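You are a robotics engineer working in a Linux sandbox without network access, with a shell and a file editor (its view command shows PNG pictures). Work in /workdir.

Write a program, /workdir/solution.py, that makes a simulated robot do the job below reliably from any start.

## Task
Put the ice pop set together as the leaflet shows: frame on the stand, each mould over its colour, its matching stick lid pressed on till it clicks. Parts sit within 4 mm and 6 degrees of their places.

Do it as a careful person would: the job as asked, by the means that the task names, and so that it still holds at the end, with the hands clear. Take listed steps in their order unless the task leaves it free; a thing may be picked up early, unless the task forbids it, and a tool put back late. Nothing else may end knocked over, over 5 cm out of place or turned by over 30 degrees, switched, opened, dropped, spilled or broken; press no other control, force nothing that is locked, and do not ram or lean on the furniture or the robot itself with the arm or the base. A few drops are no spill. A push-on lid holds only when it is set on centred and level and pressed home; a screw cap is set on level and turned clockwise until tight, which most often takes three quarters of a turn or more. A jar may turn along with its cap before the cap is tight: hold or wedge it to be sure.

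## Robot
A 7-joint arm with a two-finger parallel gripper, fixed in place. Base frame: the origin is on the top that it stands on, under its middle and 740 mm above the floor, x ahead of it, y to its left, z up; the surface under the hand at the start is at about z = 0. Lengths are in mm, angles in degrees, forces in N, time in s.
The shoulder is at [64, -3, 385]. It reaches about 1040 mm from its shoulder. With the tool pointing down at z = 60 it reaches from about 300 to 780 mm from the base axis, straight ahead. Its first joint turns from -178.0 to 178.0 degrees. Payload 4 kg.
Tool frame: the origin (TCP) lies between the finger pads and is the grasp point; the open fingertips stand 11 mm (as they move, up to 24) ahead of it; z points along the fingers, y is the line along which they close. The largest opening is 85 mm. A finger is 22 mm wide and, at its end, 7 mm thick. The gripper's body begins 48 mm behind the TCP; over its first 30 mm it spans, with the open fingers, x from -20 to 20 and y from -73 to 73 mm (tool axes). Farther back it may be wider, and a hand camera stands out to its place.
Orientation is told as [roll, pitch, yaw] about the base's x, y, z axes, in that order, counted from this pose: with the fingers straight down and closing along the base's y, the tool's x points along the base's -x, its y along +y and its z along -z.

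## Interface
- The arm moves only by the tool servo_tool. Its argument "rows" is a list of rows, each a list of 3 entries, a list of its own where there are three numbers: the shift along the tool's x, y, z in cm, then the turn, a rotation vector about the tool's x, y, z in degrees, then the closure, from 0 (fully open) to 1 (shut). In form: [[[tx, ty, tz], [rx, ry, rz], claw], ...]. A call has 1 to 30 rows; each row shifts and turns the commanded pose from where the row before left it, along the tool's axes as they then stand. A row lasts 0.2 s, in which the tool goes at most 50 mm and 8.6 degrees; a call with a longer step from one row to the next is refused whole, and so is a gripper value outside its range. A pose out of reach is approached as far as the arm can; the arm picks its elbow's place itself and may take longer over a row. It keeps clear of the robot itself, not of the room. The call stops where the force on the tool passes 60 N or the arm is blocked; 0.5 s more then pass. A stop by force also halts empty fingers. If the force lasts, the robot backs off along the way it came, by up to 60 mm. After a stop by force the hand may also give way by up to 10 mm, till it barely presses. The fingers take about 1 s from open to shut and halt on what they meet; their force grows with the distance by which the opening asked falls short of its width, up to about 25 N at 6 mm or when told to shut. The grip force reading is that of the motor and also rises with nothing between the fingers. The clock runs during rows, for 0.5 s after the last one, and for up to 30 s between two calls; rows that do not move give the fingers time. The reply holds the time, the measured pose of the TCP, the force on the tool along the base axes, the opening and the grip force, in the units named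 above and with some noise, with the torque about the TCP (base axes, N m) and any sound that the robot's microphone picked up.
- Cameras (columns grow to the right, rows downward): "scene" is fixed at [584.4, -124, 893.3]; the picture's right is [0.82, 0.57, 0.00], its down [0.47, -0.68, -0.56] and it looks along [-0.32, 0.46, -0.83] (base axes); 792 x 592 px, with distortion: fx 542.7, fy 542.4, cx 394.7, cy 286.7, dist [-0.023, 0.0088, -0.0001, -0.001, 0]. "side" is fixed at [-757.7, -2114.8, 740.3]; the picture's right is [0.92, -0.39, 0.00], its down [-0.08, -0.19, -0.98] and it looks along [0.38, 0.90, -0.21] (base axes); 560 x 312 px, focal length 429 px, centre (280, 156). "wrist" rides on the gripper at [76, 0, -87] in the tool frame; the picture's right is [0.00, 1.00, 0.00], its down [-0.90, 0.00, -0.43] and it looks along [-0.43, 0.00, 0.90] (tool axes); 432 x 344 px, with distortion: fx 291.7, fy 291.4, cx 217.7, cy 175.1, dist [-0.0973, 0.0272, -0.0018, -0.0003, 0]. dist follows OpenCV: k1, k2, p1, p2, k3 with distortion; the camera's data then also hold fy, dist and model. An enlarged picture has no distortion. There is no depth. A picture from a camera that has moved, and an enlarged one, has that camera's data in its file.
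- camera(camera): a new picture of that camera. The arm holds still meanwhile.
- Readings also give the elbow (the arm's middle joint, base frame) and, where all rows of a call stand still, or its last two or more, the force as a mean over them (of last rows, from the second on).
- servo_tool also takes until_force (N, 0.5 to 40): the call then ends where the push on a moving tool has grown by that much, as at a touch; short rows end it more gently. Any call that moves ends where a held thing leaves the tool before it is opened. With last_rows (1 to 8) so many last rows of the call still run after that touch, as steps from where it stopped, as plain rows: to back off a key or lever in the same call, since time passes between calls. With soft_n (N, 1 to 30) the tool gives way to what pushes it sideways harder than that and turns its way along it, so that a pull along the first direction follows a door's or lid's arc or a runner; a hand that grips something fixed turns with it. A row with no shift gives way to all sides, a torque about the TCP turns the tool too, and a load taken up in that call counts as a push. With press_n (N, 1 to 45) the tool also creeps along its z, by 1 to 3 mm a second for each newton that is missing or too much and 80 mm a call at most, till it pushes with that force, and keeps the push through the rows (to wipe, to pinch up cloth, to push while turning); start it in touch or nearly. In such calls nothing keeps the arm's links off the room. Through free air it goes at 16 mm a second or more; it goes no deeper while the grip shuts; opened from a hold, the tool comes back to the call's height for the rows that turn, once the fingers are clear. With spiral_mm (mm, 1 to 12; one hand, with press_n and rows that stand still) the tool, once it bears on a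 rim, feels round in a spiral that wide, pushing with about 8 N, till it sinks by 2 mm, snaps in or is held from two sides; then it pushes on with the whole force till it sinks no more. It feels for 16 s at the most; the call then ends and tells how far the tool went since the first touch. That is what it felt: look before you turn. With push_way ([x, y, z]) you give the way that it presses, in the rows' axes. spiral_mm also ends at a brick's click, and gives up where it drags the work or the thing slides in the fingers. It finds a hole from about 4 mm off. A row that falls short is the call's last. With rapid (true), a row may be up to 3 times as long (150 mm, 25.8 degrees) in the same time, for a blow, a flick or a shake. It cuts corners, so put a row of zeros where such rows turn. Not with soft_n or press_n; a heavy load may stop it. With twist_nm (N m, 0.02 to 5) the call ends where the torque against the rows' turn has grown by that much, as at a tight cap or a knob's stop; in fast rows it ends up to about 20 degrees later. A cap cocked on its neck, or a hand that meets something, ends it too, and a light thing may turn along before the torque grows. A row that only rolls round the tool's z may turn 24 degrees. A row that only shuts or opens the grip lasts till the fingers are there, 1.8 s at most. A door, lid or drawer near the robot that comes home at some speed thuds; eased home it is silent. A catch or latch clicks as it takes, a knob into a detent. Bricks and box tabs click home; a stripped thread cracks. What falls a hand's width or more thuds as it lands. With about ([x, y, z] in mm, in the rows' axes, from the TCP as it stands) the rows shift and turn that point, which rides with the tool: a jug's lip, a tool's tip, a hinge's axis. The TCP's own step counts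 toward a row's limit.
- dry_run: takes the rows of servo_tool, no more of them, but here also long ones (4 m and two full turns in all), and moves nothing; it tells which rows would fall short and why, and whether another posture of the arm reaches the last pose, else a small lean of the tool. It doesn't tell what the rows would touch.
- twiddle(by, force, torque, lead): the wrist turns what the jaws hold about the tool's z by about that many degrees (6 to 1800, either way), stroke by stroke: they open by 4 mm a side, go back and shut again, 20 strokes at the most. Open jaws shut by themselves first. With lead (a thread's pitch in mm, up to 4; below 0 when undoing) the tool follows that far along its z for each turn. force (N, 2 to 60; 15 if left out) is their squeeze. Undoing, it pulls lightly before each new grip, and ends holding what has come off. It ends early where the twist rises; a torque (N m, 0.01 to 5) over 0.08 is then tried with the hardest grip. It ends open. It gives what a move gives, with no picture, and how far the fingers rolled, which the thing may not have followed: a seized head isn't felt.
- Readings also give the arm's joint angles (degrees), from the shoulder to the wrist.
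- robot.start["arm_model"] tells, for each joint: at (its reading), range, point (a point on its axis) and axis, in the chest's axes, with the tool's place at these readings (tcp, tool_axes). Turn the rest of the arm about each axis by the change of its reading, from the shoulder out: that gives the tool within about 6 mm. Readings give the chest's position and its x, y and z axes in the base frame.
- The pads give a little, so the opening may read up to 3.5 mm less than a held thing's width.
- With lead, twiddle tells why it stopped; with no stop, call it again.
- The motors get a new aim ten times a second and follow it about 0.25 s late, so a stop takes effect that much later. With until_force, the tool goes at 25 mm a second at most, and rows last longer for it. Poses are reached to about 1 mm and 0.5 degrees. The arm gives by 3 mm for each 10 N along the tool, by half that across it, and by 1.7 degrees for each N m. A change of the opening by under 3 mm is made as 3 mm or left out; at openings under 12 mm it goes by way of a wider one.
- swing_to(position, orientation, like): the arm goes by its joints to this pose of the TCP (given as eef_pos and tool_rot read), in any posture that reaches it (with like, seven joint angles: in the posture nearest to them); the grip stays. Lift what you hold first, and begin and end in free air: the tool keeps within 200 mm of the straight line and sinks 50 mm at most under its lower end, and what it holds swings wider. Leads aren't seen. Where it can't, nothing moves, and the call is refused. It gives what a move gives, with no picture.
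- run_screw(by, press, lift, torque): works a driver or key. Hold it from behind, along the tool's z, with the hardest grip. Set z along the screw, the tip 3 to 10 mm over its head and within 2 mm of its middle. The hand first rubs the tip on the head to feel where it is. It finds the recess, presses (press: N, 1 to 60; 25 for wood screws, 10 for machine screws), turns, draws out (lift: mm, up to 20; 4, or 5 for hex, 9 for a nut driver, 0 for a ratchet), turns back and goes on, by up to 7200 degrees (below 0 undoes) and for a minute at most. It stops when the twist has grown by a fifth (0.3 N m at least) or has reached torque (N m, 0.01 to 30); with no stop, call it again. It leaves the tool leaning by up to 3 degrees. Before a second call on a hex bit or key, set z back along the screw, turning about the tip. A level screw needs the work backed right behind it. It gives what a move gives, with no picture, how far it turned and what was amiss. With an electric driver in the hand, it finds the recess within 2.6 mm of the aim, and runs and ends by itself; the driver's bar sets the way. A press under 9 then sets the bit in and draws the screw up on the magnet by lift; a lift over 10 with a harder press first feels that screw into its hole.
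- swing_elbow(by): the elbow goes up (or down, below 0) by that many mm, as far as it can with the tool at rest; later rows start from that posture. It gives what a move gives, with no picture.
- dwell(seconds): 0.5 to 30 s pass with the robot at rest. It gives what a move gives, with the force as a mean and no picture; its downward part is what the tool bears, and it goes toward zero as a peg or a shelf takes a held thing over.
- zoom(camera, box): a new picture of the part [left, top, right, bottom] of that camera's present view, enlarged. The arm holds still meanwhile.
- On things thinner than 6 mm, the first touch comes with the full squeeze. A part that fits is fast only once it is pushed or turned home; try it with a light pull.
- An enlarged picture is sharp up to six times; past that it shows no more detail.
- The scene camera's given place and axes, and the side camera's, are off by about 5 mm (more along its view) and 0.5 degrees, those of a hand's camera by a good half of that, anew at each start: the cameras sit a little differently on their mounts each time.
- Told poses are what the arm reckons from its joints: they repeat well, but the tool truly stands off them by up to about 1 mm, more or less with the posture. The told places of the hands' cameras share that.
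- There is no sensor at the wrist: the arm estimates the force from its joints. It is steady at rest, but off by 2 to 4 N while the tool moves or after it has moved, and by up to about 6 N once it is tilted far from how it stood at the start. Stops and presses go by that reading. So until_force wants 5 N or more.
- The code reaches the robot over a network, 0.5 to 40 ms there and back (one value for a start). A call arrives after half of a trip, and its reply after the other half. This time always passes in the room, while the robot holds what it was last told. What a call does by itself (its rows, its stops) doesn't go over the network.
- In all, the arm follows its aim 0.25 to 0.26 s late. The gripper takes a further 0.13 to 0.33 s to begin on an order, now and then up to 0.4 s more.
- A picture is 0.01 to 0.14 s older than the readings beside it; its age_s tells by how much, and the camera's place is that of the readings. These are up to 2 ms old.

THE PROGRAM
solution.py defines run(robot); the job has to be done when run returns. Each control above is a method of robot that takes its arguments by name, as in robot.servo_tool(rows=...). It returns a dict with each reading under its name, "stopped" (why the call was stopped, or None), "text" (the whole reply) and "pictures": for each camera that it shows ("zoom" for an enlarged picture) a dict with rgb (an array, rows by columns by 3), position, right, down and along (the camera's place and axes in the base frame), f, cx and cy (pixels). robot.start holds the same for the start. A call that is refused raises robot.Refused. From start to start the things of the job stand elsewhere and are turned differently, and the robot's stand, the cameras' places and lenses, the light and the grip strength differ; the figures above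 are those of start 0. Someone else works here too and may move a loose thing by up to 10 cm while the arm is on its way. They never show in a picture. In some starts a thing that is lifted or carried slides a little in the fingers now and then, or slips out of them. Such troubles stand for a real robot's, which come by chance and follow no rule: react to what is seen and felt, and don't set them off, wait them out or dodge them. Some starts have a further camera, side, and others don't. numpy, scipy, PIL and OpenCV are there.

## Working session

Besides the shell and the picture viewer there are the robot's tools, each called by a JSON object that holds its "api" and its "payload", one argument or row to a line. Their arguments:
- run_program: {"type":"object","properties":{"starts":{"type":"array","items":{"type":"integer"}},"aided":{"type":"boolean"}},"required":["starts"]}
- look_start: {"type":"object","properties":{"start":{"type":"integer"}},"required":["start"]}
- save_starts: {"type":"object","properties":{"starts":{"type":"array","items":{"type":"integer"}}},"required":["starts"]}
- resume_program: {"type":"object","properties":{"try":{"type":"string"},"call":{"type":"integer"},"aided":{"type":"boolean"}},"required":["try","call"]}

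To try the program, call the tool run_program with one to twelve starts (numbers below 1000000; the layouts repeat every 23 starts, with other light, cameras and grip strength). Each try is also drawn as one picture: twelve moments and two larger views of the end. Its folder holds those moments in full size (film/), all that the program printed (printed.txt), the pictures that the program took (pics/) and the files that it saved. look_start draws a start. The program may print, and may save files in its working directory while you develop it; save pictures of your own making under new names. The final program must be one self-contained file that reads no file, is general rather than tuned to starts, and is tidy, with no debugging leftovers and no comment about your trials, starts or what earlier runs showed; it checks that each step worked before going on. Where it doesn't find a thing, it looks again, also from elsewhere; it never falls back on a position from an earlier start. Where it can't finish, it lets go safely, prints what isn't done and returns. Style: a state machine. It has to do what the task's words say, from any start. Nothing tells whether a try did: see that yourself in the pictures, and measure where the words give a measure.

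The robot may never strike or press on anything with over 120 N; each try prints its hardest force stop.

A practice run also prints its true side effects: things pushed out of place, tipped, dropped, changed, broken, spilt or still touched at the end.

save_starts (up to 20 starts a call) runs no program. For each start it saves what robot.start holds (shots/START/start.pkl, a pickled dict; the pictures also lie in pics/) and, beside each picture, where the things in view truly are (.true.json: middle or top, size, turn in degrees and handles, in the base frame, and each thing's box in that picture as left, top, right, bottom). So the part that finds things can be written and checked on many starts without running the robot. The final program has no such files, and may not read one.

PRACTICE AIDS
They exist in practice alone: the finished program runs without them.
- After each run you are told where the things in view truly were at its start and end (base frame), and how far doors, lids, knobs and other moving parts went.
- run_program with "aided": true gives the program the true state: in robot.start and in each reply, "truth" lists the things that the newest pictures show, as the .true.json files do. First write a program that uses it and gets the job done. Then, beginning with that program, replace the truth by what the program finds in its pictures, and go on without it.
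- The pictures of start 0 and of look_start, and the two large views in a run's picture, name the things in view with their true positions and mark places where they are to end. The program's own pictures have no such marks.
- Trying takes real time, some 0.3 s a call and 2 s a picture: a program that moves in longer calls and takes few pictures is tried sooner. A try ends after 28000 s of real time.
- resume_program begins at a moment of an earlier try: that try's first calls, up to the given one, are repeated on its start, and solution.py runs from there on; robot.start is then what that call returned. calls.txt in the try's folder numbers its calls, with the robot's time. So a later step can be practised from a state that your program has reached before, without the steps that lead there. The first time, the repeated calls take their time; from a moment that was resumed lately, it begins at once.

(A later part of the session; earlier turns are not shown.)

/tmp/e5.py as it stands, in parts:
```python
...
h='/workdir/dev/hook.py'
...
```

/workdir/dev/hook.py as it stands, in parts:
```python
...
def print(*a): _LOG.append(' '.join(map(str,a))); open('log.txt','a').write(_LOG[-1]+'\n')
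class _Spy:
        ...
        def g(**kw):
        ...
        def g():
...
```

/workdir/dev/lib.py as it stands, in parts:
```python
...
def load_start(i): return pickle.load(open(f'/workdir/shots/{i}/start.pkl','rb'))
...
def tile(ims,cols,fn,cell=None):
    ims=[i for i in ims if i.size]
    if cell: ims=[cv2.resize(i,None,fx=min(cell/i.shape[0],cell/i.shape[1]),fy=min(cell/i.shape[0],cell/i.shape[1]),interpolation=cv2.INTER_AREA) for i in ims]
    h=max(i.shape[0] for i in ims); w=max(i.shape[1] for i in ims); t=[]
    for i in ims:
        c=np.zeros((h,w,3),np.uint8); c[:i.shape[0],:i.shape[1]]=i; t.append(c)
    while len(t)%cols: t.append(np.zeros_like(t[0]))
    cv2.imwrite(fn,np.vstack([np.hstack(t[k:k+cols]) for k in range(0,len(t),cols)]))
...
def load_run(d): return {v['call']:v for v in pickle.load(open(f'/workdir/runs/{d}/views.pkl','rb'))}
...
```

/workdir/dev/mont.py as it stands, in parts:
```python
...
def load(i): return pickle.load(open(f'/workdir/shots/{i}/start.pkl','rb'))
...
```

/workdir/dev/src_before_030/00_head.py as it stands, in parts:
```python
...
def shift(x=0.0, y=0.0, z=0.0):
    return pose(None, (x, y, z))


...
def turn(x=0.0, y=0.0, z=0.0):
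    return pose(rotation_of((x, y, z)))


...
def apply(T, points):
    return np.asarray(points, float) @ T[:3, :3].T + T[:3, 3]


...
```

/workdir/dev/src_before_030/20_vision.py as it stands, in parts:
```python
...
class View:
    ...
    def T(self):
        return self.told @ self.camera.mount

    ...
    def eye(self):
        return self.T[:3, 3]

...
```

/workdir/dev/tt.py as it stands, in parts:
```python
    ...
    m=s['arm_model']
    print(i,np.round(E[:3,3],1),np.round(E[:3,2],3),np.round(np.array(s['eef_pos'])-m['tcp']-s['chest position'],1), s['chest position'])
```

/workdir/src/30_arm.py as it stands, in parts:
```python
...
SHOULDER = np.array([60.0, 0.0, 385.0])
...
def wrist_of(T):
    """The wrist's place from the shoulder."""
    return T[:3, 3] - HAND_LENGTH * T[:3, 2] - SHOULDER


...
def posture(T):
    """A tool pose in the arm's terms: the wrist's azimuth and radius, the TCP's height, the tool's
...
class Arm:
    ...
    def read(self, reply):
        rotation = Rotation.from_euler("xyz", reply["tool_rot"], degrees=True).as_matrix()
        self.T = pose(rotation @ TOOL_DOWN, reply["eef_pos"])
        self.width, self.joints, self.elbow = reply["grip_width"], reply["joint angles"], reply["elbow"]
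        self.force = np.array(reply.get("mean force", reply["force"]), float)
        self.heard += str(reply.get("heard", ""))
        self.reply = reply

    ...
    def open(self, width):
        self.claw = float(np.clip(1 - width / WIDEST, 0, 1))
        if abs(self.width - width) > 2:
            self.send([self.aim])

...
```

```bash
cd /workdir; cat src/40_world.py src/50_plan.py
```

```text
# ------------------------------------------------------------------------------ what is where

BOARD_TOP = 14.0
STAND_TOP = 22.0
HOLDER_TOP = 72.0       # of the block in which the lids stand
HIGHEST_PART = 118.0    # of a loose part that is not yet on the stand
TABLE_AND_ROBOT = [Box((-2000, -2000, -50), (2000, 2000, 0)), Box((-130, -190, 0), (135, 190, 105)),
                   Box((-10, -70, 0), (130, 70, 450))]
EXACT = (4, 4, 0.3, 0.2, 0.2, 4)        # spreads for a fit: a part that can only slide and turn
ROUGH = (3, 3, 3, 2, 2, 3)              # a part that may be a little off in every way
LOOSE = (8, 8, 8, 10, 10, 10)           # a part that may lie in any way


class Part:
    """A loose part. T is its pose, or None while it has to be looked for.

    last is where it last was, and home where it was first taken from.
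    """

    def __init__(self, shape, colour=None):
        self.shape, self.colour = shape, colour
        self.name = f"{colour} {shape.name}" if colour else shape.name
        self.T = self.last = self.home = None
        self.done = self.clicked = self.hemmed_in = False
        self.setbacks, self.failed_picks = 0, []

    def lose(self):
        if self.T is not None:
            self.T, self.last = None, self.T

    def boxes(self):
        return [] if self.T is None else [box.moved(self.T) for box in self.shape.boxes]

    def latest(self):
        return self.last if self.T is None else self.T

    def middle(self):
        return apply(self.latest(), self.shape.centre)


class World:
    """The table with the board, its fittings, the stand and the parts.

    The board's pose has its origin on the table, x towards the leaflet and y towards the moulds.
    """

    def __init__(self):
        self.stand = self.stand_pose = self.board = self.leaflet = None
        self.fittings, self.stand_in_doubt = [], False
        self.frame = Part(FRAME)
        self.moulds = {colour: Part(MOULD, colour) for colour in STEP_ORDER}
        self.lids = {colour: Part(LID, colour) for colour in STEP_ORDER}
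        self.parts = [self.frame, *self.moulds.values(), *self.lids.values()]

    def lay_out(self):
        """The board and what is fixed to it, from the stand, whose orange patch is on the leaflet's side."""
        across = self.stand_pose[:3, 1] * np.sign(self.stand.slots["orange"][1])
        self.board = shift(*self.stand_pose[:2, 3]) @ turn(z=heading(across)) @ shift(x=75)
        blocks = [((-180, -410, 0), (180, 410, BOARD_TOP)), ((-92, -362, 0), (132, -193, HOLDER_TOP))]
        blocks += [((45, y - 5, 0), (165, y + 5, 22)) for y in (-34, 34)]
        blocks += [((x - 17, y - 27, 0), (x + 17, y + 27, 32)) for x in (-55, 20, 95) for y in (235, 320)]
        self.fittings = [Box(low, high, self.board) for low, high in blocks]

    def obstacles(self, *without):
        boxes = TABLE_AND_ROBOT + self.fittings
        if self.stand is not None:
            boxes += [box.moved(self.stand_pose) for box in (Stand.plate, *Stand.posts, *Stand.pins)]
        if self.leaflet is not None:
            boxes += [box.moved(self.leaflet) for box in LEAFLET.boxes]
        elif self.board is not None:
            boxes += [box.moved(self.board @ shift(x=195, y=y)) for box in LEAFLET.boxes for y in (-100, 100)]
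        return boxes + [box for part in self.parts if part not in without for box in part.boxes()]

    def patch(self, colour):
        x, y = self.stand.slots[colour]
        return Box((x - 26, y - 16, -1), (x + 26, y + 16, 0), self.stand_pose)

    def kin(self, part):
        """Blocks for the other things of a part's colour."""
        if part.colour is None:
            return []
        others = [other for other in self.parts if other.colour == part.colour and other is not part]
        return [self.patch(part.colour)] + [box for other in others for box in other.boxes()]

    def stain(self, part, view):
        known = [box.corners() for box in self.kin(part)]
        if self.leaflet is not None:
            known.append(apply(self.leaflet, LEAFLET.corners))
        return Stain(view, part.colour, known)

    def base(self, part):
        """The part that receives a part."""
        return {FRAME: None, MOULD: self.frame, LID: self.moulds.get(part.colour)}[part.shape]

    def goal(self, part):
        """A part's place, on the part that receives it."""
        if part is self.frame:
            return self.stand_pose @ shift(z=FRAME_SEAT)
        if part.shape is LID:
            return self.moulds[part.colour].T @ shift(z=MOULD_HEIGHT)
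        T = nearest_twin(levelled(self.frame.T), self.stand_pose) @ shift(*self.stand.slots[part.colour])
        T[2, 3] = self.stand_pose[2, 3]
        return T

    def in_place(self, part, distance=3.0, angle=4.0):
        """Whether a part sits in its place; a lid does if it has clicked and is still on its mould."""
        base = self.base(part)
        if part.T is None or (base is not None and base.T is None):
            return False
        if part.shape is LID:
            if not part.clicked:
                return False
            distance, angle = 8.0, 10.0
        centre = shift(*part.shape.centre)
        off, turned = gap(nearest_twin(self.goal(part), part.T) @ centre, part.T @ centre)
        return off < distance and turned < angle

    def fit(self, part, guess, views, spread, reach=6.0, axes=None):
        centre = apply(guess, part.shape.centre)
        facing = [view for view in views if view.inside(view.project(centre), -10)] or views[:1]
        screens = [box for box in self.obstacles(part) if box.distance(centre) < 220]
        return Fit(part.shape, guess, facing, part.colour, spread, reach, axes, screens, self.kin(part))

    def levels(self, part, T, feet):
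        """The heights at which a part's feet may rest."""
        if part.shape is LID and T[2, 2] > 0.9:
            return {HOLDER_TOP + PLUG_DEPTH - STICK_LENGTH}
        tops = [(box, round(box.corners()[:, 2].max())) for box in self.obstacles(part)]
        return {top for box, top in tops if box.distance(feet * (1, 1, 0) + (0, 0, top)).min() < 1}

    def settle(self, part, fit, views):
        """The fit made exact where the part rests in a steady attitude, as it must unless something props it."""
        shape, centre = part.shape, apply(fit.T, part.shape.centre)
        ups = [fit.T[:3, :3] @ (rest @ twin)[2, :3] for rest in shape.rests for twin in (np.eye(4), turn(z=180))]
        up = max(ups, key=lambda up: up[2])
        tilt = angle_between(up, UP)
        T = shift(*centre) @ turn(*unit(np.cross(up, UP)) * tilt) @ shift(*-centre) @ fit.T
        points = apply(T, np.vstack(shape.pieces) if part.colour else shape.skin)
        lowest = points[:, 2].min()
        levels = [z for z in self.levels(part, T, points[points[:, 2] < lowest + 1]) if abs(z - lowest) < 7]
        if tilt > 14 or not levels:
            return fit
        props = [box for box in self.obstacles(part) if box.corners()[:, 2].max() > min(levels) + 3]
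        propped = tilt > 4 and clearance(apply(fit.T, shape.skin), props) < 3
        settled = max((self.fit(part, lifted(T, z - lowest), views, EXACT, 5) for z in levels), key=merit)
        return settled if settled.points > (0.92 if propped else 0.6) * fit.points else fit

    def recognise(self, part, views, anyhow=False):
        """Find a part in views from different sides; anyhow allows for any attitude."""
        if part is self.frame:
            guesses = [T for z in ((28, 66, 46) if anyhow else (28,)) for T in frame_guesses(views[0], z, self.board[:3, 3])]
            fits = [self.fit(part, T, views, LOOSE, 12) for T in guesses]
            fits = [self.fit(part, fit.T, views, LOOSE) for fit in sorted(fits, key=lambda fit: -fit.points)[:3]]
        else:
            attitudes = [turn(z=yaw) @ rest for rest in part.shape.rests
                         for yaw in range(0, 180 if abs(rest[2, 2]) > 0.9 else 360, 15)]
            if anyhow:
                attitudes += [pose(R) for R in Rotation.random(700, rng=0).as_matrix()]
            stains = [self.stain(part, view) for view in views]
            guesses = [T for centre in meeting_points(stains) for T in silhouette_guesses(part.shape, stains, centre, attitudes)]
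            fits = [self.fit(part, T, views, LOOSE, 8) for T in guesses + ([] if part.last is None else [part.last])]
            if fits and part.shape is MOULD:
                T = max(fits, key=merit).T
                fits = [self.fit(part, guess, views, LOOSE, 4) for guess in (T, T @ shift(z=MOULD_HEIGHT) @ turn(x=180))]
        best = max(fits, key=merit, default=None)
        if best is not None and best.support > 0.62 and best.seen > 0.4:
            part.T = self.settle(part, best, views).T
        return part.T is not None

    def follow_stand(self, views, widely=False):
        """Bring up to date where the stand is, with all that it bears; tells whether it was made out.

        It shows by its patches or, once the frame is on it, by the frame's edges.
        """
        framed = self.frame.done and self.frame.T is not None
        known = self.frame.T if framed else self.stand_pose
        guesses = [known]
        for view in views if widely else ():
            guesses += frame_guesses(view, known[2, 3], known[:3, 3], 270) if framed else find_stand(view, STAND_TOP)[:1]
        shape, screens = (FRAME, self.obstacles(self.frame)) if framed else (self.stand, self.frame.boxes())
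        fit = max((Fit(shape, nearest_twin(T, known), views, None, EXACT, 8 if widely else 4, None, screens)
                   for T in guesses if T is not None), key=merit)
        if fit.support < 0.55:
            return False
        if framed:
            self.frame.T = fit.T
        if not framed or not self.in_place(self.frame, 3, 2):
            motion = fit.T @ inverse(known)
            self.stand_pose = motion @ self.stand_pose
            for part in self.parts:
                if part.done and part.colour:
                    part.T = motion @ part.latest()
        return True

    def covered(self, part):
        """A mould under its lid hardly shows; the lid's pose vouches for it."""
        return part.shape is MOULD and self.lids[part.colour].done

    def notice_changes(self, view, held=None):
        """Give up the pose of each coloured part that a view should show but does not."""
        for part in self.parts:
            if part.colour and part.T is not None and part is not held and not self.covered(part):
                box = part.shape.boxes[0]
                points = Box(-0.6 * box.half, 0.6 * box.half, part.T @ box.T).skin(8)
                shown = view.shows(points, self.obstacles(part))
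                pale = shown.mean() > 0.5 and view.sample(view.masks[part.colour], view.project(points[shown])).mean() < 0.4
                if pale and self.fit(part, part.T, [view], EXACT).support < 0.6:
                    part.lose()
                    self.stand_in_doubt |= part.done


# ------------------------------------------------------------------------------------ planning

HOVER = 45.0            # the hand stops this far above a grip to look again
RELEASE_GAP = 9         # by this much the jaws open to let go
SKEWS = [skew for angle in (-12, 12, -24, 24) for skew in ((angle, 0), (0, angle))]
LEANS = [(0, 0)] + [tilt * towards(azimuth)[:2] for tilt in (20, 40, 58) for azimuth in range(0, 360, 45)]
OVERSHOOT = 6.0         # how far below its target a part is lowered if it touches nothing


@dataclasses.dataclass(eq=False)
class Grip:
    """T is the tool's pose in the part's axes; firm grips are fit for the last step of a part."""
    T: np.ndarray
    width: int
    cost: float
    firm: bool


@dataclasses.dataclass
class Move:
    """One carry: take with the tool at pick, jaws first at opening; go along legs; set the part down at target."""
    grip: Grip
    pick: np.ndarray
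    opening: int
    legs: list
    target: np.ndarray
    final: bool
    cost: float


@functools.cache
def grips(shape):
    """All grips on a shape, with the tool leaning about the line along which the jaws close."""
    found = []
    leans = (0, 8, 16, 24, 32) + (() if shape is FRAME else (40, 50, 60, 75, 90, 105, 120, 135, 145, 160, 180))
    for (width, cost, hold), lean, depth in itertools.product(shape.holds, leans, (11.5, 9, 6.5, 4, 1.5)):
        for side, flip in itertools.product({lean, -lean}, (0, 180)):
            T = hold @ turn(z=flip) @ turn(y=side) @ pose(TOOL_DOWN) @ shift(z=depth - fingertip(width))
            if min(clearance(apply(T, hand_skin(width + 6)), shape.boxes, 2),
                   clearance(apply(inverse(T), shape.skin), finger_boxes(width + 6), 2)) > 1.2:
                firm = shape is FRAME or (cost < 15 and lean <= 32 and depth > 5)
                found.append(Grip(T, width, cost + 0.6 * min(lean, 60) + 0.1 * lean + 2.5 * (11.5 - depth), firm))
    return sorted(found, key=lambda grip: grip.cost)


def route(A, B, skin, obstacles, margin=14.0):
    """The lowest way from A to B, as three legs (up, across, down), or None."""
    heights = sorted((A[2, 3], B[2, 3]))
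    for height in [heights[0], *np.arange(heights[0] + 16, heights[1], 24), *np.arange(heights[1], 520, 16)]:
        top_a, top_b = (lifted(T, max(0.0, height - T[2, 3])) for T in (A, B))
        if min(clearance(apply(T, skin), obstacles, margin) for T in (top_a, top_b)) < margin:
            continue
        way = swing(top_a, top_b, 16, 4)
        spans = [np.linalg.norm(wrist_of(T)) for T in [top_a, *way]]
        if max(spans) > 731:
            return None
        if min(spans) > 246 and clearance(np.vstack([apply(T, skin) for T in way]), obstacles, margin) >= margin:
            legs = [(A, top_a, glide), (top_a, top_b, swing), (top_b, B, glide)]
            return [path(start, end, 40) for start, end, path in legs if max(gap(start, end)) > 0.05]
    return None


def loaded_skin(shape, grip_pose, width):
    return np.vstack([hand_skin(width), apply(inverse(grip_pose), shape.skin)])


def admissible(T):
    """Whether the tool points downwards, with the line of its jaws not too steep."""
    return T[2, 2] < -0.25 and abs(T[2, 1]) < 0.82


class Planner:
    """Finds the next carry for one part."""

    def __init__(self, world, part):
        self.world, self.part = world, part
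        self.obstacles = world.obstacles(part)
        self.loose = [box for other in world.parts if other is not part and other.colour for box in other.boxes()]
        self.goals = [(0, world.goal(part) @ turn(z=angle)) for angle in (0, 180)]
        self.rise = part.shape.entry + 25

    def effort(self, T, width, opening, rise):
        """The cost of coming down from rise to T and working the jaws there; infinite if it cannot be done."""
        if not admissible(T):
            return math.inf
        above = lifted(backed(T, HOVER), rise - HOVER)
        cost = strain(T) + strain(above) + 0.5 * max(0.0, angle_between(T[:3, 2], -UP) - 50) + 40 * abs(T[2, 1])
        if cost == math.inf:
            return cost
        passing = [above] + [backed(T, distance) for distance in (0, 12, 28, 50)]
        points = np.vstack([apply(T, hand_skin(width))] + [apply(P, hand_skin(opening)) for P in passing])
        if clearance(points, self.obstacles, 2) < 1.5:
            return math.inf
        return cost + 3 * (8 - clearance(points, self.loose, 8))

    def room(self, T, opening):
        """How far the fingers keep from the part itself as they come down to T."""
        skin = apply(self.part.T, self.part.shape.skin)
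        passing = np.vstack([apply(inverse(backed(T, distance)), skin) for distance in (3, 10, 18, 28)])
        return clearance(passing, finger_boxes(opening), 4)

    def failures(self, T):
        """How often the tool has come to about this pose in vain."""
        return sum(np.less(gap(T, failed), (15, 20)).all() for failed in self.part.failed_picks)

    def picks(self, skews):
        """The ways to take the part: cost, grip, tool pose and opening.

        A skew swivels or rolls the tool against the grip; closing the jaws then turns the part by as much.
        """
        found = []
        for grip, (swivel, roll) in itertools.product(grips(self.part.shape), skews):
            if len(found) >= 60:
                break
            T = self.part.T @ grip.T
            touch = apply(T, (0, 0, 15))
            T = shift(*touch) @ turn(*(swivel * UP + roll * unit(np.cross(UP, T[:3, 1])))) @ shift(*-touch) @ T
            failures = self.failures(T)
            if failures > 1 or not admissible(T):
                continue
            for spare, penalty in ((22, 0), (14, 5), (36, 8), (9, 14), (6, 30)):
                opening = min(84, grip.width + spare)
                cost = self.effort(T, grip.width, opening, 90)
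                if cost < math.inf and (room := self.room(T, opening)) > 1:
                    cost += grip.cost + penalty + abs(swivel) + 2 * abs(roll) + 40 * failures + 8 * (4 - room)
                    found.append((cost, grip, T, opening))
                    break
        return found

    def placing(self, grip, target):
        return self.effort(target @ grip.T, grip.width, grip.width + RELEASE_GAP, self.rise)

    def best(self, picks, targets, final):
        """The cheapest move with one of the picks to one of the targets, which come with their costs."""
        best = None
        pairs = sorted(itertools.product(picks, targets), key=lambda pair: pair[0][0] + pair[1][0])
        for (cost, grip, pick, opening), (extra, target) in pairs:
            if best is not None and cost + extra > best.cost - 8:
                break
            cost += extra + self.placing(grip, target)
            if cost < (math.inf if best is None else best.cost):
                skin = loaded_skin(self.part.shape, grip.T, grip.width)
                legs = route(pick, lifted(target @ grip.T, self.rise - 12), skin, self.obstacles)
                if legs is not None:
                    best = Move(grip, pick, opening, legs, target, final, cost)
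        return best

    def spots(self):
        """Free places on the board, with their costs."""
        board, found = self.world.board, []
        things = [box for box in self.obstacles if box.corners()[:, 2].max() > BOARD_TOP + 1]
        for x, y in itertools.product(range(-135, 136, 15), range(-360, 361, 15)):
            point = apply(board, (x, y, BOARD_TOP))
            room = clearance(point[None] + (0, 0, 6), things, 75)
            if room > 38:
                away = abs(np.linalg.norm(point[:2] - SHOULDER[:2]) - 500)
                found.append((75 - room + 0.04 * away + 0.02 * np.linalg.norm(point - self.part.middle()), point))
        distinct = []
        for cost, point in sorted(found, key=lambda spot: spot[0]):
            if all(np.linalg.norm(point - other) > 50 for _, other in distinct):
                distinct.append((cost, point))
        return distinct[:5]

    def set_downs(self, rest):
        """Poses in which the part can be left on the board in a steady attitude, with their costs."""
        shape, found = self.part.shape, []
        corners = apply(rest, np.vstack(shape.pieces))
        base = shift(*-(corners.min(axis=0) + corners.max(axis=0))[:2] / 2, -corners[:, 2].min()) @ rest
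        for (cost, point), yaw in itertools.product(self.spots, range(0, 360, 30)):
            T = shift(*point) @ turn(z=yaw + heading(self.world.board[:3, 0])) @ base
            if clearance(apply(lifted(T, 6), shape.skin), self.obstacles, 5) > 3:
                found.append((cost, T))
        return found

    def upright(self):
        """Poses in which the part can be left standing for a firm grip, with their costs.

        A lid stands crosswise on its mould, with its stick inside, or any way round in its hole in the holder.
        """
        if self.part.shape is LID:
            found = [(0, T @ turn(z=angle) @ shift(z=PLUG_DEPTH)) for _, T in self.goals for angle in range(45, 136, 15)]
            home = self.part.home
            in_holder = home is not None and home[2, 2] > 0.99
            return found + ([(15, home @ turn(z=angle)) for angle in range(0, 360, 20)] if in_holder else [])
        plain = [grip for grip in grips(self.part.shape) if grip.cost == 0]
        return [(cost, T) for cost, T in self.set_downs(np.eye(4))
                if any(self.effort(T @ grip.T, grip.width, grip.width + 22, 90) < 15 for grip in plain)]

    def lying(self, rest):
        """Poses in which the part can be left lying, with the cost of standing it upright from there."""
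        targets, righting, found = self.set_downs(rest), [], []
        for grip in grips(self.part.shape) if targets else ():
            if apply(targets[0][1] @ grip.T, hand_skin(grip.width))[:, 2].min() > BOARD_TOP:
                costs = (extra + self.placing(grip, T) for extra, T in self.upright)
                righting.append((grip.cost + next(filter(math.isfinite, costs), math.inf), grip))
        for extra, T in targets:
            least = math.inf
            for cost, grip in righting:
                if cost < least:
                    least = min(least, cost + self.effort(T @ grip.T, grip.width, grip.width + 22, 90))
            if least < math.inf:
                found += [(extra + least, T), (extra + least, T @ turn(z=180))]
        return found

    def onwards(self, picks):
        """A move to the part's place or, failing that, one that stands it upright."""
        move = self.best([pick for pick in picks if pick[1].firm], self.goals, True)
        return move if move or self.part.shape is FRAME else self.best(picks, self.upright, False)

    def laid_down(self, picks):
        """A move that lays the part on its side where it can be taken onwards."""
        rests = [rest for rest in self.part.shape.rests if picks and abs(rest[2, 2]) < 0.9]
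        return self.best(picks, [target for rest in rests for target in self.lying(rest)], False)

    def next_move(self):
        picks = self.picks([(0, 0)])
        move = self.onwards(picks) or self.laid_down(picks)
        if move is None:
            picks = self.picks(SKEWS)
            move = self.laid_down(picks) or self.onwards(picks)
        return move


    def touches(self):
        """Tool poses in which the shut fingers rest on top of the part, the likelier ones first."""
        middle, skin = self.part.middle(), apply(self.part.T, self.part.shape.skin)
        tops = skin[~hidden_by(self.part.boxes(), middle + 2000 * UP, skin + 2 * UP)]
        found = []
        for lean, spin in itertools.product(LEANS, range(-90, 91, 45)):
            attitude = pose(pose_of(heading(middle - SHOULDER), 0, 0, *lean, spin)[:3, :3])
            hand = apply(attitude, hand_skin(0))
            tip = hand[hand[:, 2] < hand[:, 2].min() + 1].mean(axis=0)
            found += [(np.linalg.norm((top - middle)[:2]) + 0.4 * np.linalg.norm(lean), shift(*top - tip) @ attitude)
                      for top in tops[::1 + len(tops) // 30]]
        poses = (T for _, T in sorted(found, key=lambda touch: touch[0]))
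        return (T for T in poses if not self.failures(T) and self.effort(T, 0, 0, 90) < math.inf)

    def drag(self):
        """The tool's first and last pose as it draws the part to where there is more room, or None."""
        middle, skin = self.part.middle(), apply(lifted(self.part.T, 3), self.part.shape.skin)
        tall = [box for box in self.obstacles if box.corners()[:, 2].max() > middle[2] + 5]

        def cost(way):
            far = max(650, np.linalg.norm((middle + way - SHOULDER)[:2]))
            return 0.5 * far - clearance((middle + way)[None], tall, 120)

        ways = [distance * towards(azimuth) for distance in (35, 70) for azimuth in range(0, 360, 20)]
        free = [way for way in ways if clearance(np.vstack([skin + way * k / 4 for k in (1, 2, 3, 4)]), self.obstacles) > 0]
        touches = list(itertools.islice(self.touches(), 25))
        for way, T in itertools.product(sorted(free, key=cost), touches):
            if all(self.effort(shift(*way * k / 2) @ T, 0, 0, 90) < math.inf for k in (1, 2)):
                return T, shift(*way) @ T
        return None
```

```bash
cd /workdir; sed -n 130,150p runs/033_start1/log.txt | cut -c1-500; sed -n 500,516p runs/033_start1/calls.txt | cut -c1-300; cat dev/hook.py
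```

```text
#481 582s cpu0 plan orange lid w12 lean0 open34 c16 final True [312. 221. 107.]
#485 589s cpu0 approach [445.1 -14.8  65.7] y90.2 t0.0 ERR [ 0.1  0.2 -0.3] 0.2 tilt 0 0.95/0.98
#489 594s cpu0 take w11.9 bias [-0.2  0.1  1.1 -0.   0.2  0. ] 0.94/0.35
carry: INJECTED drop of orange lid at row 2 of 28
#499 605s cpu1 review stand [274.8 220.   21.9   0.    0.1 -89.9] true [275.0, 220.0, 43.0] frame [275.7 220.6  72.2] y90.0 t0.2 ERR [0.7 0.6 0.2] -0.0 tilt 0
      #510 ! stopped in row 7: the force on the tool passed its limit at 60 N (the readings are from after the stop); the commanded pose is now the measured one {'the wrist leant on something, up to 14 N': '', 'stops so far': '1, the hardest at 60 N'} [542.6, -24.7, 164.0] [0.9, 0.1, -0.1] 85.3
      #510 ! move off [-1.7  0.4  2. ] 0.4 joints [8.4, 72.3, 36.0, 45.2, -26.0, 109.2, 35.1] F [ 0.9  0.1 -0.1]
choose: stopped in row 7: the force on the tool passed its limit at 60 N (the readings are from after the stop)
      #511 !  {'the wrist leant on something, up to 10 N': '', 'stops so far': '1, the hardest at 60 N'} [542.8, -28.7, 178.1] [1.0, -1.2, -2.3] 85.3
      #513 !  {'stops so far': '1, the hardest at 60 N'} [210.5, 239.3, 348.4] [1.0, -0.8, -1.0] 85.3
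      #516 !  {'stops so far': '1, the hardest at 60 N'} [318.0, 110.8, 334.2] [-1.2, -0.2, -1.5] 85.3
#517 626s cpu1 review stand [274.8 220.   21.9   0.    0.1 -89.9] true [275.0, 220.0, 43.0] frame [275.6 221.4  72.2] y90.0 t0.2 ERR [0.6 1.4 0.2] 0.0 tilt 0
      #519 !  {'stops so far': '1, the hardest at 60 N'} [379.5, -3.0, 321.4] [-1.0, -0.1, -0.2] 85.3
      #522 !  {'stops so far': '1, the hardest at 60 N'} [413.3, 25.4, 186.1] [-0.3, -0.9, 0.9] 85.3
      #525 !  {'stops so far': '1, the hardest at 60 N'} [445.8, -63.2, 187.8] [-0.7, -0.6, -1.4] 85.3
      #528 !  {'stops so far': '1, the hardest at 60 N'} [497.9, -14.4, 188.1] [0.7, -1.8, -0.4] 85.3
#529 634s cpu1 choose orange lid [445.6 -15.   65.9] y96.1 t0.0 ERR [ 0.6  0.  -0.1] 0.1 tilt 0 0.19/1.00 0.11/1.00 0.92/1.00
#530 634s cpu0 plan orange lid w12 lean0 open34 c16 final True [312. 221. 107.]
      #532 !  {'stops so far': '1, the hardest at 60 N'} [445.9, -15.1, 153.8] [1.7, 0.2, -1.8] 33.8
#533 639s cpu0 approach [445.4 -15.1  65.8] y96.2 t0.0 ERR [ 0.4 -0.1 -0.2] 0.2 tilt 0 0.94/0.98
      #534 !  {'stops so far': '1, the hardest at 60 N'} [445.1, -15.3, 144.0] [0.3, -0.3, -1.3] 33.8
500 606.3 s dry_run
501 608.8 s servo_tool
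502 608.8 s camera
503 609.0 s dry_run
504 612.2 s servo_tool
505 612.2 s camera
506 612.3 s dry_run
507 615.0 s servo_tool
508 615.0 s camera
509 615.1 s dry_run
510 617.4 s servo_tool
511 618.3 s servo_tool
512 618.4 s dry_run
513 623.2 s servo_tool
514 623.3 s camera
515 623.4 s dry_run
516 625.6 s servo_tool


# ======== development hook (not part of the final program)
import pickle as _pk, time as _time, traceback as _tb
_LOG=[]; DROP={"lid":0.3,"mould":0.25,"frame":0.2}; DROP_SEED=11; STOP=None; SHIFTS=0; FORCE_DRAG=0.6
def print(*a): _LOG.append(' '.join(map(str,a))); open('log.txt','a').write(_LOG[-1]+'\n')
class _Spy:
    def __init__(s,robot): s._r=robot; s.start=robot.start; s.Refused=robot.Refused; s.n=0; s.dry=0; s.j3=0; s.truth={}; s.ever={}; s.current=None; s.t=0; s.note(robot.start)
    def note(s,r):
        s.t=r.get('t',s.t)
        if 'truth' in r and r.get('pictures'):
            tr=r['truth']; s.truth={t['name']:t for t in (tr['things'] if isinstance(tr,dict) else tr)}
            for k,t in s.truth.items():
                o=s.ever.get(k)
                if o and k!=s.current and np.linalg.norm(np.subtract(o['centre'],t['centre']))>6: print(f"      #{s.n} ! MOVED {k} {o['centre']} y{o['yaw']} t{o['tilt']} -> {t['centre']} y{t['yaw']} t{t['tilt']}")
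                s.ever[k]=t
    def __getattr__(s,k):
        f=getattr(s._r,k)
        def g(**kw):
            s.n+=1; t0=_time.time(); r=f(**kw); s.note(r)
            if k=='dry_run':
                s.dry+=_time.time()-t0
                if 'would fall short' in r: print(f'      #{s.n} ! DRY {len(kw["rows"])} rows', r['would fall short'][:170])
                return r
            if k=='swing_to': print(f'      #{s.n} ! SWING',r['joint angles'])
            odd={a:b for a,b in r.items() if a not in s.start and a not in('mean force','truth','stopped') and not a.startswith(('joints allow','stopped in row'))}
            if k!='camera' and (odd or (r['stopped'] and 'as much as was asked' not in r['stopped'])): print(f'      #{s.n} !',(r['stopped'] or '')[:150],str(odd)[:250],r['eef_pos'],r['force'],r['grip_width'])
            return r
        return g
def _name(p): return 'white frame' if p.colour is None else p.colour+(' pop mould' if p.shape is MOULD else ' stick lid')
def _err(spy,p,T=None):
    T=p.T if T is None else T
    if T is None: return 'lost'
    c=apply(T,{FRAME:(0,0,6),MOULD:(0,0,42.5),LID:(0,0,-14)}[p.shape]); t=spy.truth.get(_name(p))
    s=f'{np.round(c,1)} y{heading(T[:3,0]):.1f} t{angle_between(T[:3,2],UP):.1f}'
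    if t: s+=f" ERR {np.round(c-t['centre'],1)} {(heading(T[:3,0])-t['yaw']+90)%180-90:.1f} tilt {t['tilt']}"
    return s
def _six(T): return np.round(np.r_[T[:3,3],vector_of(T[:3,:3])],1)
def run(robot):
    np.set_printoptions(suppress=True,linewidth=200)
    spy=_Spy(robot); job=Job(spy); w=job.world; fits=[]; views=[]
    of=w.fit
    def fit(*a,**k):
        f=of(*a,**k); fits.append(f); return f
    w.fit=fit
    ol=job.look
    def look(*a):
        before={p.name for p in w.parts if p.T is not None}
        v=ol(*a); v.call=spy.n
        gone=before-{p.name for p in w.parts if p.T is not None}
        if gone: print(f'      #{spy.n} gone',gone)
        views.append(dict(call=spy.n,cam=a[0] if a else 'wrist',told=v.told,focal=v.focal,middle=v.middle,dist=v.dist,rgb=np.clip(v.rgb,0,255).astype(np.uint8),tool=job.arm.T,width=job.arm.width,mount=v.camera.mount,parts={p.name:(p.T,p.last) for p in w.parts},held=job.held,part=job.part and job.part.name,truth=spy.truth,stand=w.stand_pose,slots=w.stand and w.stand.slots,board=w.board,leaflet=w.leaflet))
        return v
    job.look=look
    it=job.arm.is_twisted
    def tw():
        r=it()
        if r: print(f'      #{spy.n} ! twisted',job.arm.joints,job.arm.elbow)
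        return r
    job.arm.is_twisted=tw
    om=job.arm.move
    def move(poses):
        try: om(poses)
        except Setback: print(f'      #{spy.n} ! move off {np.round(job.arm.T[:3,3]-poses[-1][:3,3],1)} {gap(job.arm.T,poses[-1])[1]:.1f} joints {job.arm.joints} F {job.arm.force}'); raise
    job.arm.move=move
    rng=np.random.default_rng(int(spy.start['pictures']['scene']['rgb'].astype(np.int64).sum())+DROP_SEED); dropped=set(); ot=job.travel
    def travel(target):
        p=job.part
        if job.held is None or p.name in dropped or not job.move.final: return ot(target)
        dropped.add(p.name)
        if rng.random()>=DROP.get(p.shape.name,0): return ot(target)
        legs=route(job.arm.aim,target,loaded_skin(p.shape,inverse(job.held),job.move.grip.width),w.obstacles(p))
        poses=sum(legs,[]); k=int(rng.integers(max(0,len(legs[0])-2),len(poses)-(0 if p.shape is FRAME else 2))); rows=[]; arm=job.arm
        for i,T in enumerate((poses+poses[-1:]*3)[:k+3]):
            step,arm.aim=inverse(arm.aim)@T,T
            rows.append([(step[:3,3]/10).tolist(),vector_of(step[:3,:3]).tolist(),1.0 if i<k else 1-(job.move.grip.width+14)/WIDEST])
        for i in range(0,len(rows),30): arm.read(spy.servo_tool(rows=rows[i:i+30]))
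        arm.aim=arm.T; arm.claw=1-(job.move.grip.width+14)/WIDEST; arm.send([arm.aim]*3); arm.close()
        raise Setback(f'INJECTED drop of {p.name} at row {k} of {len(poses)}')
    job.travel=travel
    ot2=job.travel; nth=[0]; when=set(rng.choice(26,SHIFTS,replace=False).tolist()); print('shift at',when)
    def travel2(target):
        p=job.part
        if nth[0] in when:
            st=w.stand_pose; a=rng.random()*360; d=rng.uniform(8,100); kind=rng.random()
            if kind<.65 or job.held is not None:
                d=min(d,70); M=shift(*st[:3,3]+d*towards(a))@turn(z=rng.uniform(-12,12))@shift(*-st[:3,3]); w.stand_pose=M@st
                for q in w.parts:
                    if q.done and q.T is not None: q.T=M@q.T
                if job.move.final:
                    job.move.target=M@job.move.target
                    if job.held is not None: target=M@target
                print(f'      #{spy.n} INJECTED stand belief shift {d:.0f} at {a:.0f}, held {job.held is not None}')
            else:
                c=p.middle(); M=shift(*c+d*towards(a))@turn(z=rng.uniform(-30,30))@shift(*-c); p.T=M@p.T; job.move.pick=M@job.move.pick; target=M@target
                print(f'      #{spy.n} INJECTED {p.name} belief shift {d:.0f} at {a:.0f}')
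        nth[0]+=1
        return ot2(target)
    job.travel=travel2
    onm=Planner.next_move; forced=set()
    def nm(s):
        p=s.part
        if p.T[2,2]<.9 and p.name not in forced:
            forced.add(p.name)
            if rng.random()<FORCE_DRAG: print(f'      #{spy.n} ! FORCED drag {p.name} {_err(spy,p)}'); return None
        return onm(s)
    Planner.next_move=nm
    def spied(name):
        f=getattr(job,name)
        def g():
            spy.current=_name(job.part) if job.part and name not in('plan','approach') else None; del fits[:]; t0=_time.process_time(); n0=spy.n; h0=job.held
            nxt=f(); p=job.part; s=''
            sup=' '.join(f'{x.support:.2f}/{x.seen:.2f}' for x in (fits[-3:] if name!='carry' else fits[:1]+fits[1:][-1:]))
            if name=='calibrate': s=f"{job.arm.joints} stand {_six(w.stand_pose)} mount {_six(job.cameras['wrist'].mount)} true {spy.truth.get('steel stand',{}).get('centre')}"
            if name=='review': s=f"stand {_six(w.stand_pose)} true {spy.truth.get('steel stand',{}).get('centre')} frame {_err(spy,w.frame)}"
            if name=='survey': s=f"leaflet {None if w.leaflet is None else _six(inverse(w.board)@w.leaflet)}\n"+'\n'.join(f'      {q.name} {_err(spy,q)}' for q in w.parts)
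            if name=='choose' and spy.n>n0: s=f'{p.name} {_err(spy,p)} {sup}'
            if name=='replan' or (name=='plan' and nxt.__name__=='approach'): m=job.move; s=f"{p.name} w{m.grip.width} lean{angle_between(m.grip.T[:3,2],-UP):.0f} open{m.opening} c{m.cost:.0f} final {m.final} {np.round(m.target[:3,3])}"
            if name in('approach','check'): s=f'{_err(spy,p)} {sup}'
            if name=='take': s=f'w{job.arm.width} bias {_six(job.held@inverse(job.held_bias)@inverse(job.held))} {sup}'
            if name=='carry': s=f'slid {_six(job.held@inverse(h0))} {_err(spy,p,views[-1]["tool"]@job.held)} {sup}'
            if name=='drag': s=f'{p.name} tool {np.round(job.arm.T[:3,3])} axis {np.round(job.arm.T[:3,2],2)}'
            if name=='lower': s=f'left {np.round(job.arm.T[:3,3]-job.seat()[:3,3],1)} F {job.arm.force}'
            if name=='press': s=f'{spy.n-n0} calls {job.arm.heard} left {np.round(job.arm.T[:3,3]-job.seat()[:3,3],1)}'
            if name=='inspect': s='\n'.join(f'      {q.name} {_err(spy,q)}' for q in w.parts)+' '+' '.join(f'{x.support:.2f}' for x in fits)
            if s: print(f'#{spy.n} {spy.t:.0f}s cpu{_time.process_time()-t0:.0f} {name} {s}')
            if any(q.name==STOP and q.done for q in w.parts): print('STOP done'); return None
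            return nxt
        g.__name__=name; setattr(job,name,g)
    for n in 'find_stand calibrate survey review choose plan drag approach take carry lower press release check recover replan inspect'.split(): spied(n)
    try: job.run()
    except Exception: print(_tb.format_exc())
    import builtins; builtins.print(_LOG[-1]); print(f'dry {spy.dry:.0f}s')
    _pk.dump(views,open('views.pkl','wb'))
```

```bash
cd /workdir; ls runs/033_start1 runs/033_start1/film | head -40; cat dev/whole.py; cat runs/033_start1/pics/000_scene.json; ls runs/033_start1/pics | head -5
```

```text
runs/033_start1:
calls.txt
film
film.png
log.txt
pics
printed.txt
solution.py
views.pkl

runs/033_start1/film:
00_0s.png
01_43s.png
02_82s.png
03_134s.png
04_190s.png
05_273s.png
06_382s.png
07_529s.png
08_696s.png
09_860s.png
10_1007s.png
11_1052s.png
exec(open('/workdir/dev/lib.py').read())
ims=[]
for a in sys.argv[1:]:
    d,_,cs=a.partition(':'); R=load_run(d)
    for c in cs.split(','):
        r=R[max(k for k in R if k<=int(c))]; im=r['rgb'][...,::-1].copy(); cv2.putText(im,f"{d} {r['call']}",(3,14),0,.5,(0,255,255),1); ims.append(im)
tile(ims,3,'/workdir/dev/g.png',432)
{"position": [-92.0, 664.8, 912.3], "right": [-0.6744, -0.7383, 0.0], "down": [-0.6176, 0.5642, -0.5479], "along": [0.4045, -0.3695, -0.8365], "f": 553.3, "cx": 394.7, "cy": 286.7, "fy": 553.0, "dist": [-0.023, 0.0088, -0.0001, -0.001, 0], "model": "radial", "age_s": 0.072}000_scene.json
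000_scene.png
000_side.json
000_side.png
000_wrist.json
```

View /workdir/runs/033_start1/film.png

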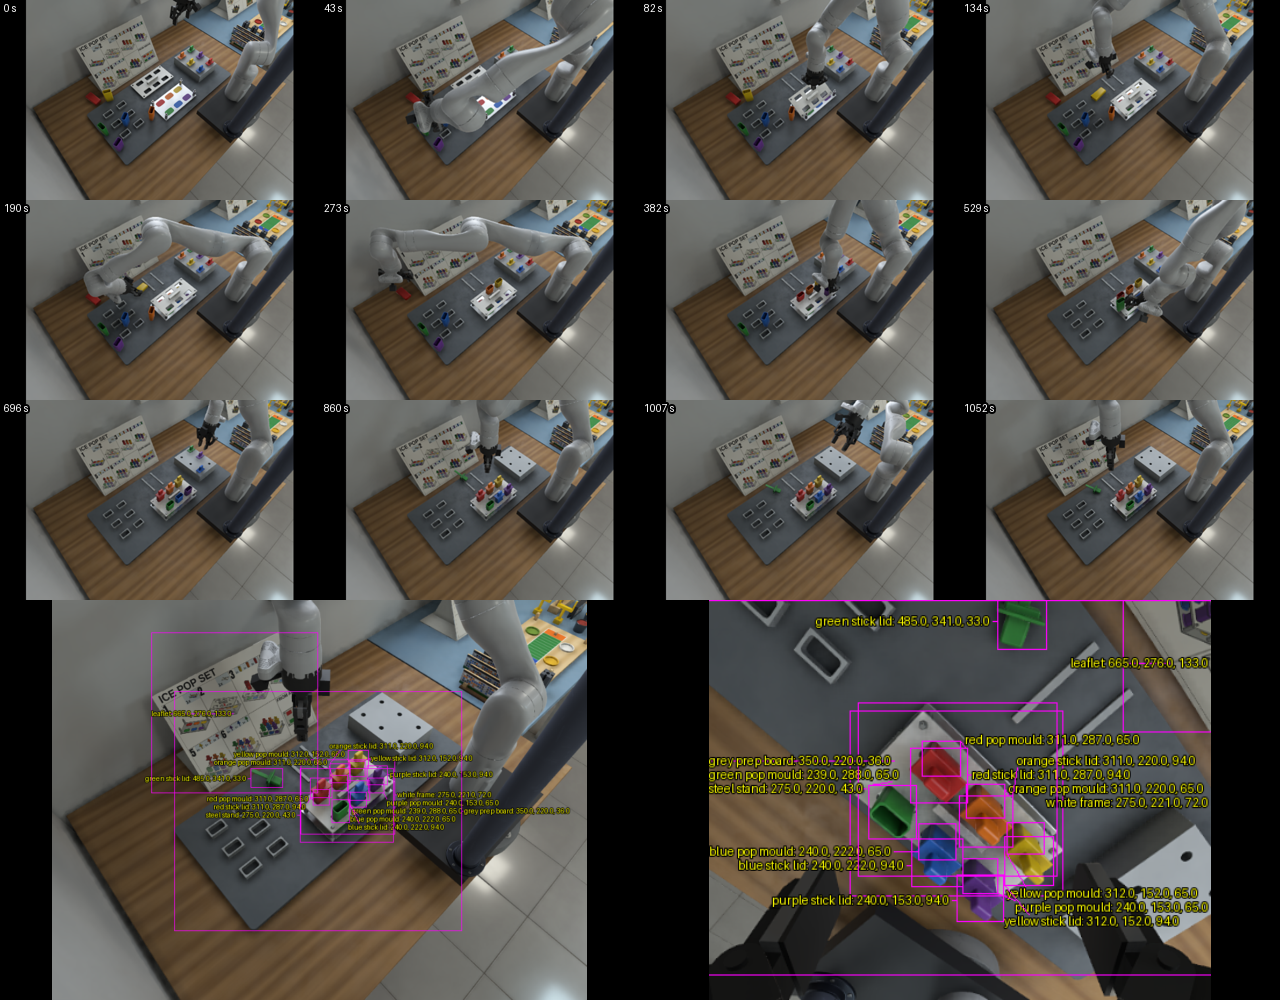

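View /workdir/runs/033_start1/pics/000_side.png

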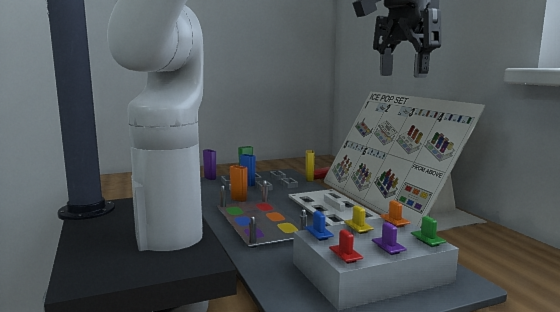

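```bash
cd /workdir; cat dev/lib.py; ls shots | head -30; cat > dev/t20.py <<'E'
exec(open('/workdir/dev/lib.py').read())
R=load_run('033_start1')
for k in sorted(R):
    if 499<=k<=530: T=R[k]['tool']; print(k,np.round(T[:3,3]),np.round(wrist_of(T)+SHOULDER),np.round(posture(T)))
print(R[508]['board'],R[508]['leaflet'])
import pickle
s=pickle.load(open('shots/1/start.pkl','rb'))
m=s['arm_model']; print(m)
E
python dev/t20.py
```

```text
import glob,pickle,json,sys,time
for f in sorted(glob.glob('/workdir/src/*.py')): exec(compile(open(f).read(),f,'exec'))
def load_start(i): return pickle.load(open(f'/workdir/shots/{i}/start.pkl','rb'))
def truth_of(i):
    T={}
    for c in('scene','wrist','side'):
        for t in json.load(open(f'/workdir/shots/{i}/pics/000_{c}.true.json'))['things']: T[t['name']]=t
    f=T['white frame']; a=math.radians(f['yaw']+90)
    T.setdefault('steel stand',dict(centre=[f['centre'][0]-180*math.cos(a),f['centre'][1]-180*math.sin(a),43],yaw=f['yaw']))
    return T
def overlay(view,items,sc=3,pad=25,size=None):
    im=cv2.resize(np.clip(view.rgb[...,::-1],0,255).astype(np.uint8),None,fx=sc,fy=sc,interpolation=cv2.INTER_CUBIC); allp=[]
    for shape,T in items:
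        for P,_,_,tint in shape.outlines(apply(inverse(T),view.eye),1.5,'x'):
            if not len(P): continue
            u=(view.project(apply(T,P))+.5)*sc-.5; allp.append(u)
            for q in u: cv2.circle(im,(int(round(q[0]*8)),int(round(q[1]*8))),6,(255,255,0) if tint else (255,0,255),-1,cv2.LINE_AA,3)
    if pad is not None and allp:
        u=np.vstack(allp); lo=np.maximum(u.min(0)-pad,0).astype(int); hi=(u.max(0)+pad).astype(int); im=im[lo[1]:hi[1],lo[0]:hi[0]]
    return im
def tile(ims,cols,fn,cell=None):
    ims=[i for i in ims if i.size]
    if cell: ims=[cv2.resize(i,None,fx=min(cell/i.shape[0],cell/i.shape[1]),fy=min(cell/i.shape[0],cell/i.shape[1]),interpolation=cv2.INTER_AREA) for i in ims]
    h=max(i.shape[0] for i in ims); w=max(i.shape[1] for i in ims); t=[]
    for i in ims:
        c=np.zeros((h,w,3),np.uint8); c[:i.shape[0],:i.shape[1]]=i; t.append(c)
    while len(t)%cols: t.append(np.zeros_like(t[0]))
    cv2.imwrite(fn,np.vstack([np.hstack(t[k:k+cols]) for k in range(0,len(t),cols)]))
def show(T): return f'{np.round(T[:3,3],1)} yaw {heading(T[:3,0]):.1f} axis {np.round(T[:3,2],3)}'
def load_run(d): return {v['call']:v for v in pickle.load(open(f'/workdir/runs/{d}/views.pkl','rb'))}
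def revive(r):
    cam=Camera(); cam.mount=r['mount']; v=View.__new__(View); v.camera=cam
    v.screens=[b.moved(r['tool']) for b in finger_boxes(r['width'])]; v.rgb=r['rgb'].astype(np.float32); v.size=np.array(v.rgb.shape[1::-1])
    v.told,v.focal,v.middle,v.dist=r['told'],r['focal'],r['middle'],r['dist']; v.masks=v.colour_masks(); return v
def world_of(r):
    w=World(); w.stand=Stand(r['slots']); w.stand_pose=r['stand']; w.lay_out(); w.leaflet=r['leaflet']
    for p in w.parts: p.T,p.last=r['parts'][p.name]
    return w,{p.name:p for p in w.parts}
def draw_fit(w,p,T,v,sc=4,pad=40,reach=1.5):
    im=cv2.resize(np.clip(v.rgb[...,::-1],0,255).astype(np.uint8),None,fx=sc,fy=sc,interpolation=cv2.INTER_CUBIC); allp=[]
    screens=w.obstacles(p)
    def dot(q,c,r=10): cv2.circle(im,(int(round(((q[0]+.5)*sc-.5)*8)),int(round(((q[1]+.5)*sc-.5)*8))),r,c,-1,cv2.LINE_AA,3)
    for P,_,_,tint in p.shape.outlines(apply(inverse(T),v.eye),2,'x'):
        if not len(P): continue
        W=apply(T,P); u=v.project(W); sh=v.shows(W,screens); allp.append(u*sc)
        for q,s in zip(u,sh): dot(q,(255,255,0) if s else (0,0,0),8)
    m=Match(v,p.shape,T,p.colour,reach,screens,w.kin(p))
    for q in m.edges: dot(q,(255,0,255),12)
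    u=np.vstack(allp); lo=np.maximum(u.min(0)-pad,0).astype(int); hi=(u.max(0)+pad).astype(int)
    return im[lo[1]:hi[1],lo[0]:hi[0]]
0
1
10
11
12
13
14
15
16
17
18
19
2
20
21
22
3
4
5
6
7
8
9
499 [242. 311. 343.] [166. 386. 633.] [ 75. 401. 343. -17.  10. -49.]
502 [378.  22. 320.] [273.  18. 610.] [  5. 213. 320.  -1. -20.  17.]
505 [408. -54. 188.] [ 329. -125.  478.] [-25. 296. 188.  19.  -8.  42.]
508 [449.  32. 186.] [454. 137. 477.] [ 19. 417. 186. -19.   7.  -2.]
514 [210. 239. 348.] [104. 239. 639.] [ 80. 243. 348. -20.  -4. -54.]
517 [318. 111. 334.] [319.   7. 626.] [  2. 259. 334.  20.  -0. -16.]
520 [380.  -3. 321.] [274.  -8. 612.] [ -2. 215. 321.   2. -20. -16.]
523 [413.  25. 186.] [340. 106. 476.] [ 21. 299. 186. -19.  -8. -43.]
526 [446. -63. 188.] [ 443. -168.  479.] [-24. 418. 188.  18.   7.   2.]
529 [498. -14. 188.] [604. -16. 479.] [ -2. 544. 188.  -0.  20.  20.]
[[ 9.99998490e-01 -1.73793106e-03  0.00000000e+00  3.50074034e+02]
 [ 1.73793106e-03  9.99998490e-01  0.00000000e+00  2.20670680e+02]
 [ 0.00000000e+00  0.00000000e+00  1.00000000e+00  0.00000000e+00]
 [ 0.00000000e+00  0.00000000e+00  0.00000000e+00  1.00000000e+00]] [[ 9.99991391e-01  4.14911785e-03 -5.76010802e-05  5.70338863e+02]
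 [-4.14899400e-03  9.99989382e-01  2.00537169e-03  2.77398337e+02]
 [ 6.59209921e-05 -2.00511544e-03  9.99997988e-01  3.51804944e-02]
 [ 0.00000000e+00  0.00000000e+00  0.00000000e+00  1.00000000e+00]]
{'at': [-45.75, 36.38, -75.94, 98.62, 36.63, 74.65, 141.95], 'range': [[-175.0, 175.0], [-126.0, 126.0], [-175.0, 175.0], [2.0, 145.0], [-175.0, 175.0], [-117.0, 117.0], [-175.0, 175.0]], 'point': [[60.0, 0.0, -128.3], [56.1, -3.8, 0.0], [138.6, -97.6, 169.4], [223.3, -182.3, 342.5], [379.4, -53.8, 291.3], [459.8, 9.3, 263.4], [459.9, 9.6, 96.0]], 'axis': [[0.0, 0.0, 1.0], [0.7163, 0.6978, 0.0], [-0.4138, 0.4249, -0.8051], [-0.3709, 0.729, 0.5753], [-0.76, -0.5943, 0.2632], [-0.6161, 0.7877, -0.0003], [-0.0014, -0.0007, 1.0]], 'slides': [False, False, False, False, False, False, False], 'tcp': [460.1, 9.7, -46.1], 'tool_axes': [[-1.0, 0.0003, -0.0014], [0.0003, 1.0, 0.0007], [0.0014, 0.0007, -1.0]]}
```

```bash
cd /workdir; cat > dev/t20.py <<'E'
exec(open('/workdir/dev/lib.py').read())
s=load_start(1); m=s['arm_model']; ch=np.array(s['chest position'])
def fk(q):
    M=np.eye(4); pts=[]
    for a,p,ax,qq in zip(m['at'],m['point'],m['axis'],q):
        pts.append(apply(M,p)+ch)
        M=M@shift(*p)@turn(*np.array(ax)*(qq-a))@shift(*-np.array(p))
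    return np.round(pts),np.round(apply(M,m['tcp'])+ch)
print(fk([8.4, 72.3, 36.0, 45.2, -26.0, 109.2, 35.1]))
ims=[]
for i in range(23):
    st=load_start(i)
    if 'side' in st['pictures']:
        im=st['pictures']['side']['rgb'][...,::-1].copy(); cv2.putText(im,str(i),(3,20),0,.7,(0,255,255),2); ims.append(im)
print(len(ims)); tile(ims,4,'/workdir/dev/g.png',440)
ims=[]
for i in range(23):
    st=load_start(i)
    im=st['pictures']['scene']['rgb'][...,::-1].copy(); cv2.putText(im,str(i),(3,40),0,1.4,(0,255,255),3); ims.append(im)
tile(ims,5,'/workdir/dev/h.png',380)
E
python dev/t20.py
```

```text
(array([[ 60.,   0., 257.],
       [ 61.,  -5., 385.],
       [260.,  18., 449.],
       [459.,  52., 509.],
       [646.,  -3., 436.],
       [741., -33., 401.],
       [634., -28., 273.]]), array([543., -24., 164.]))
23
```

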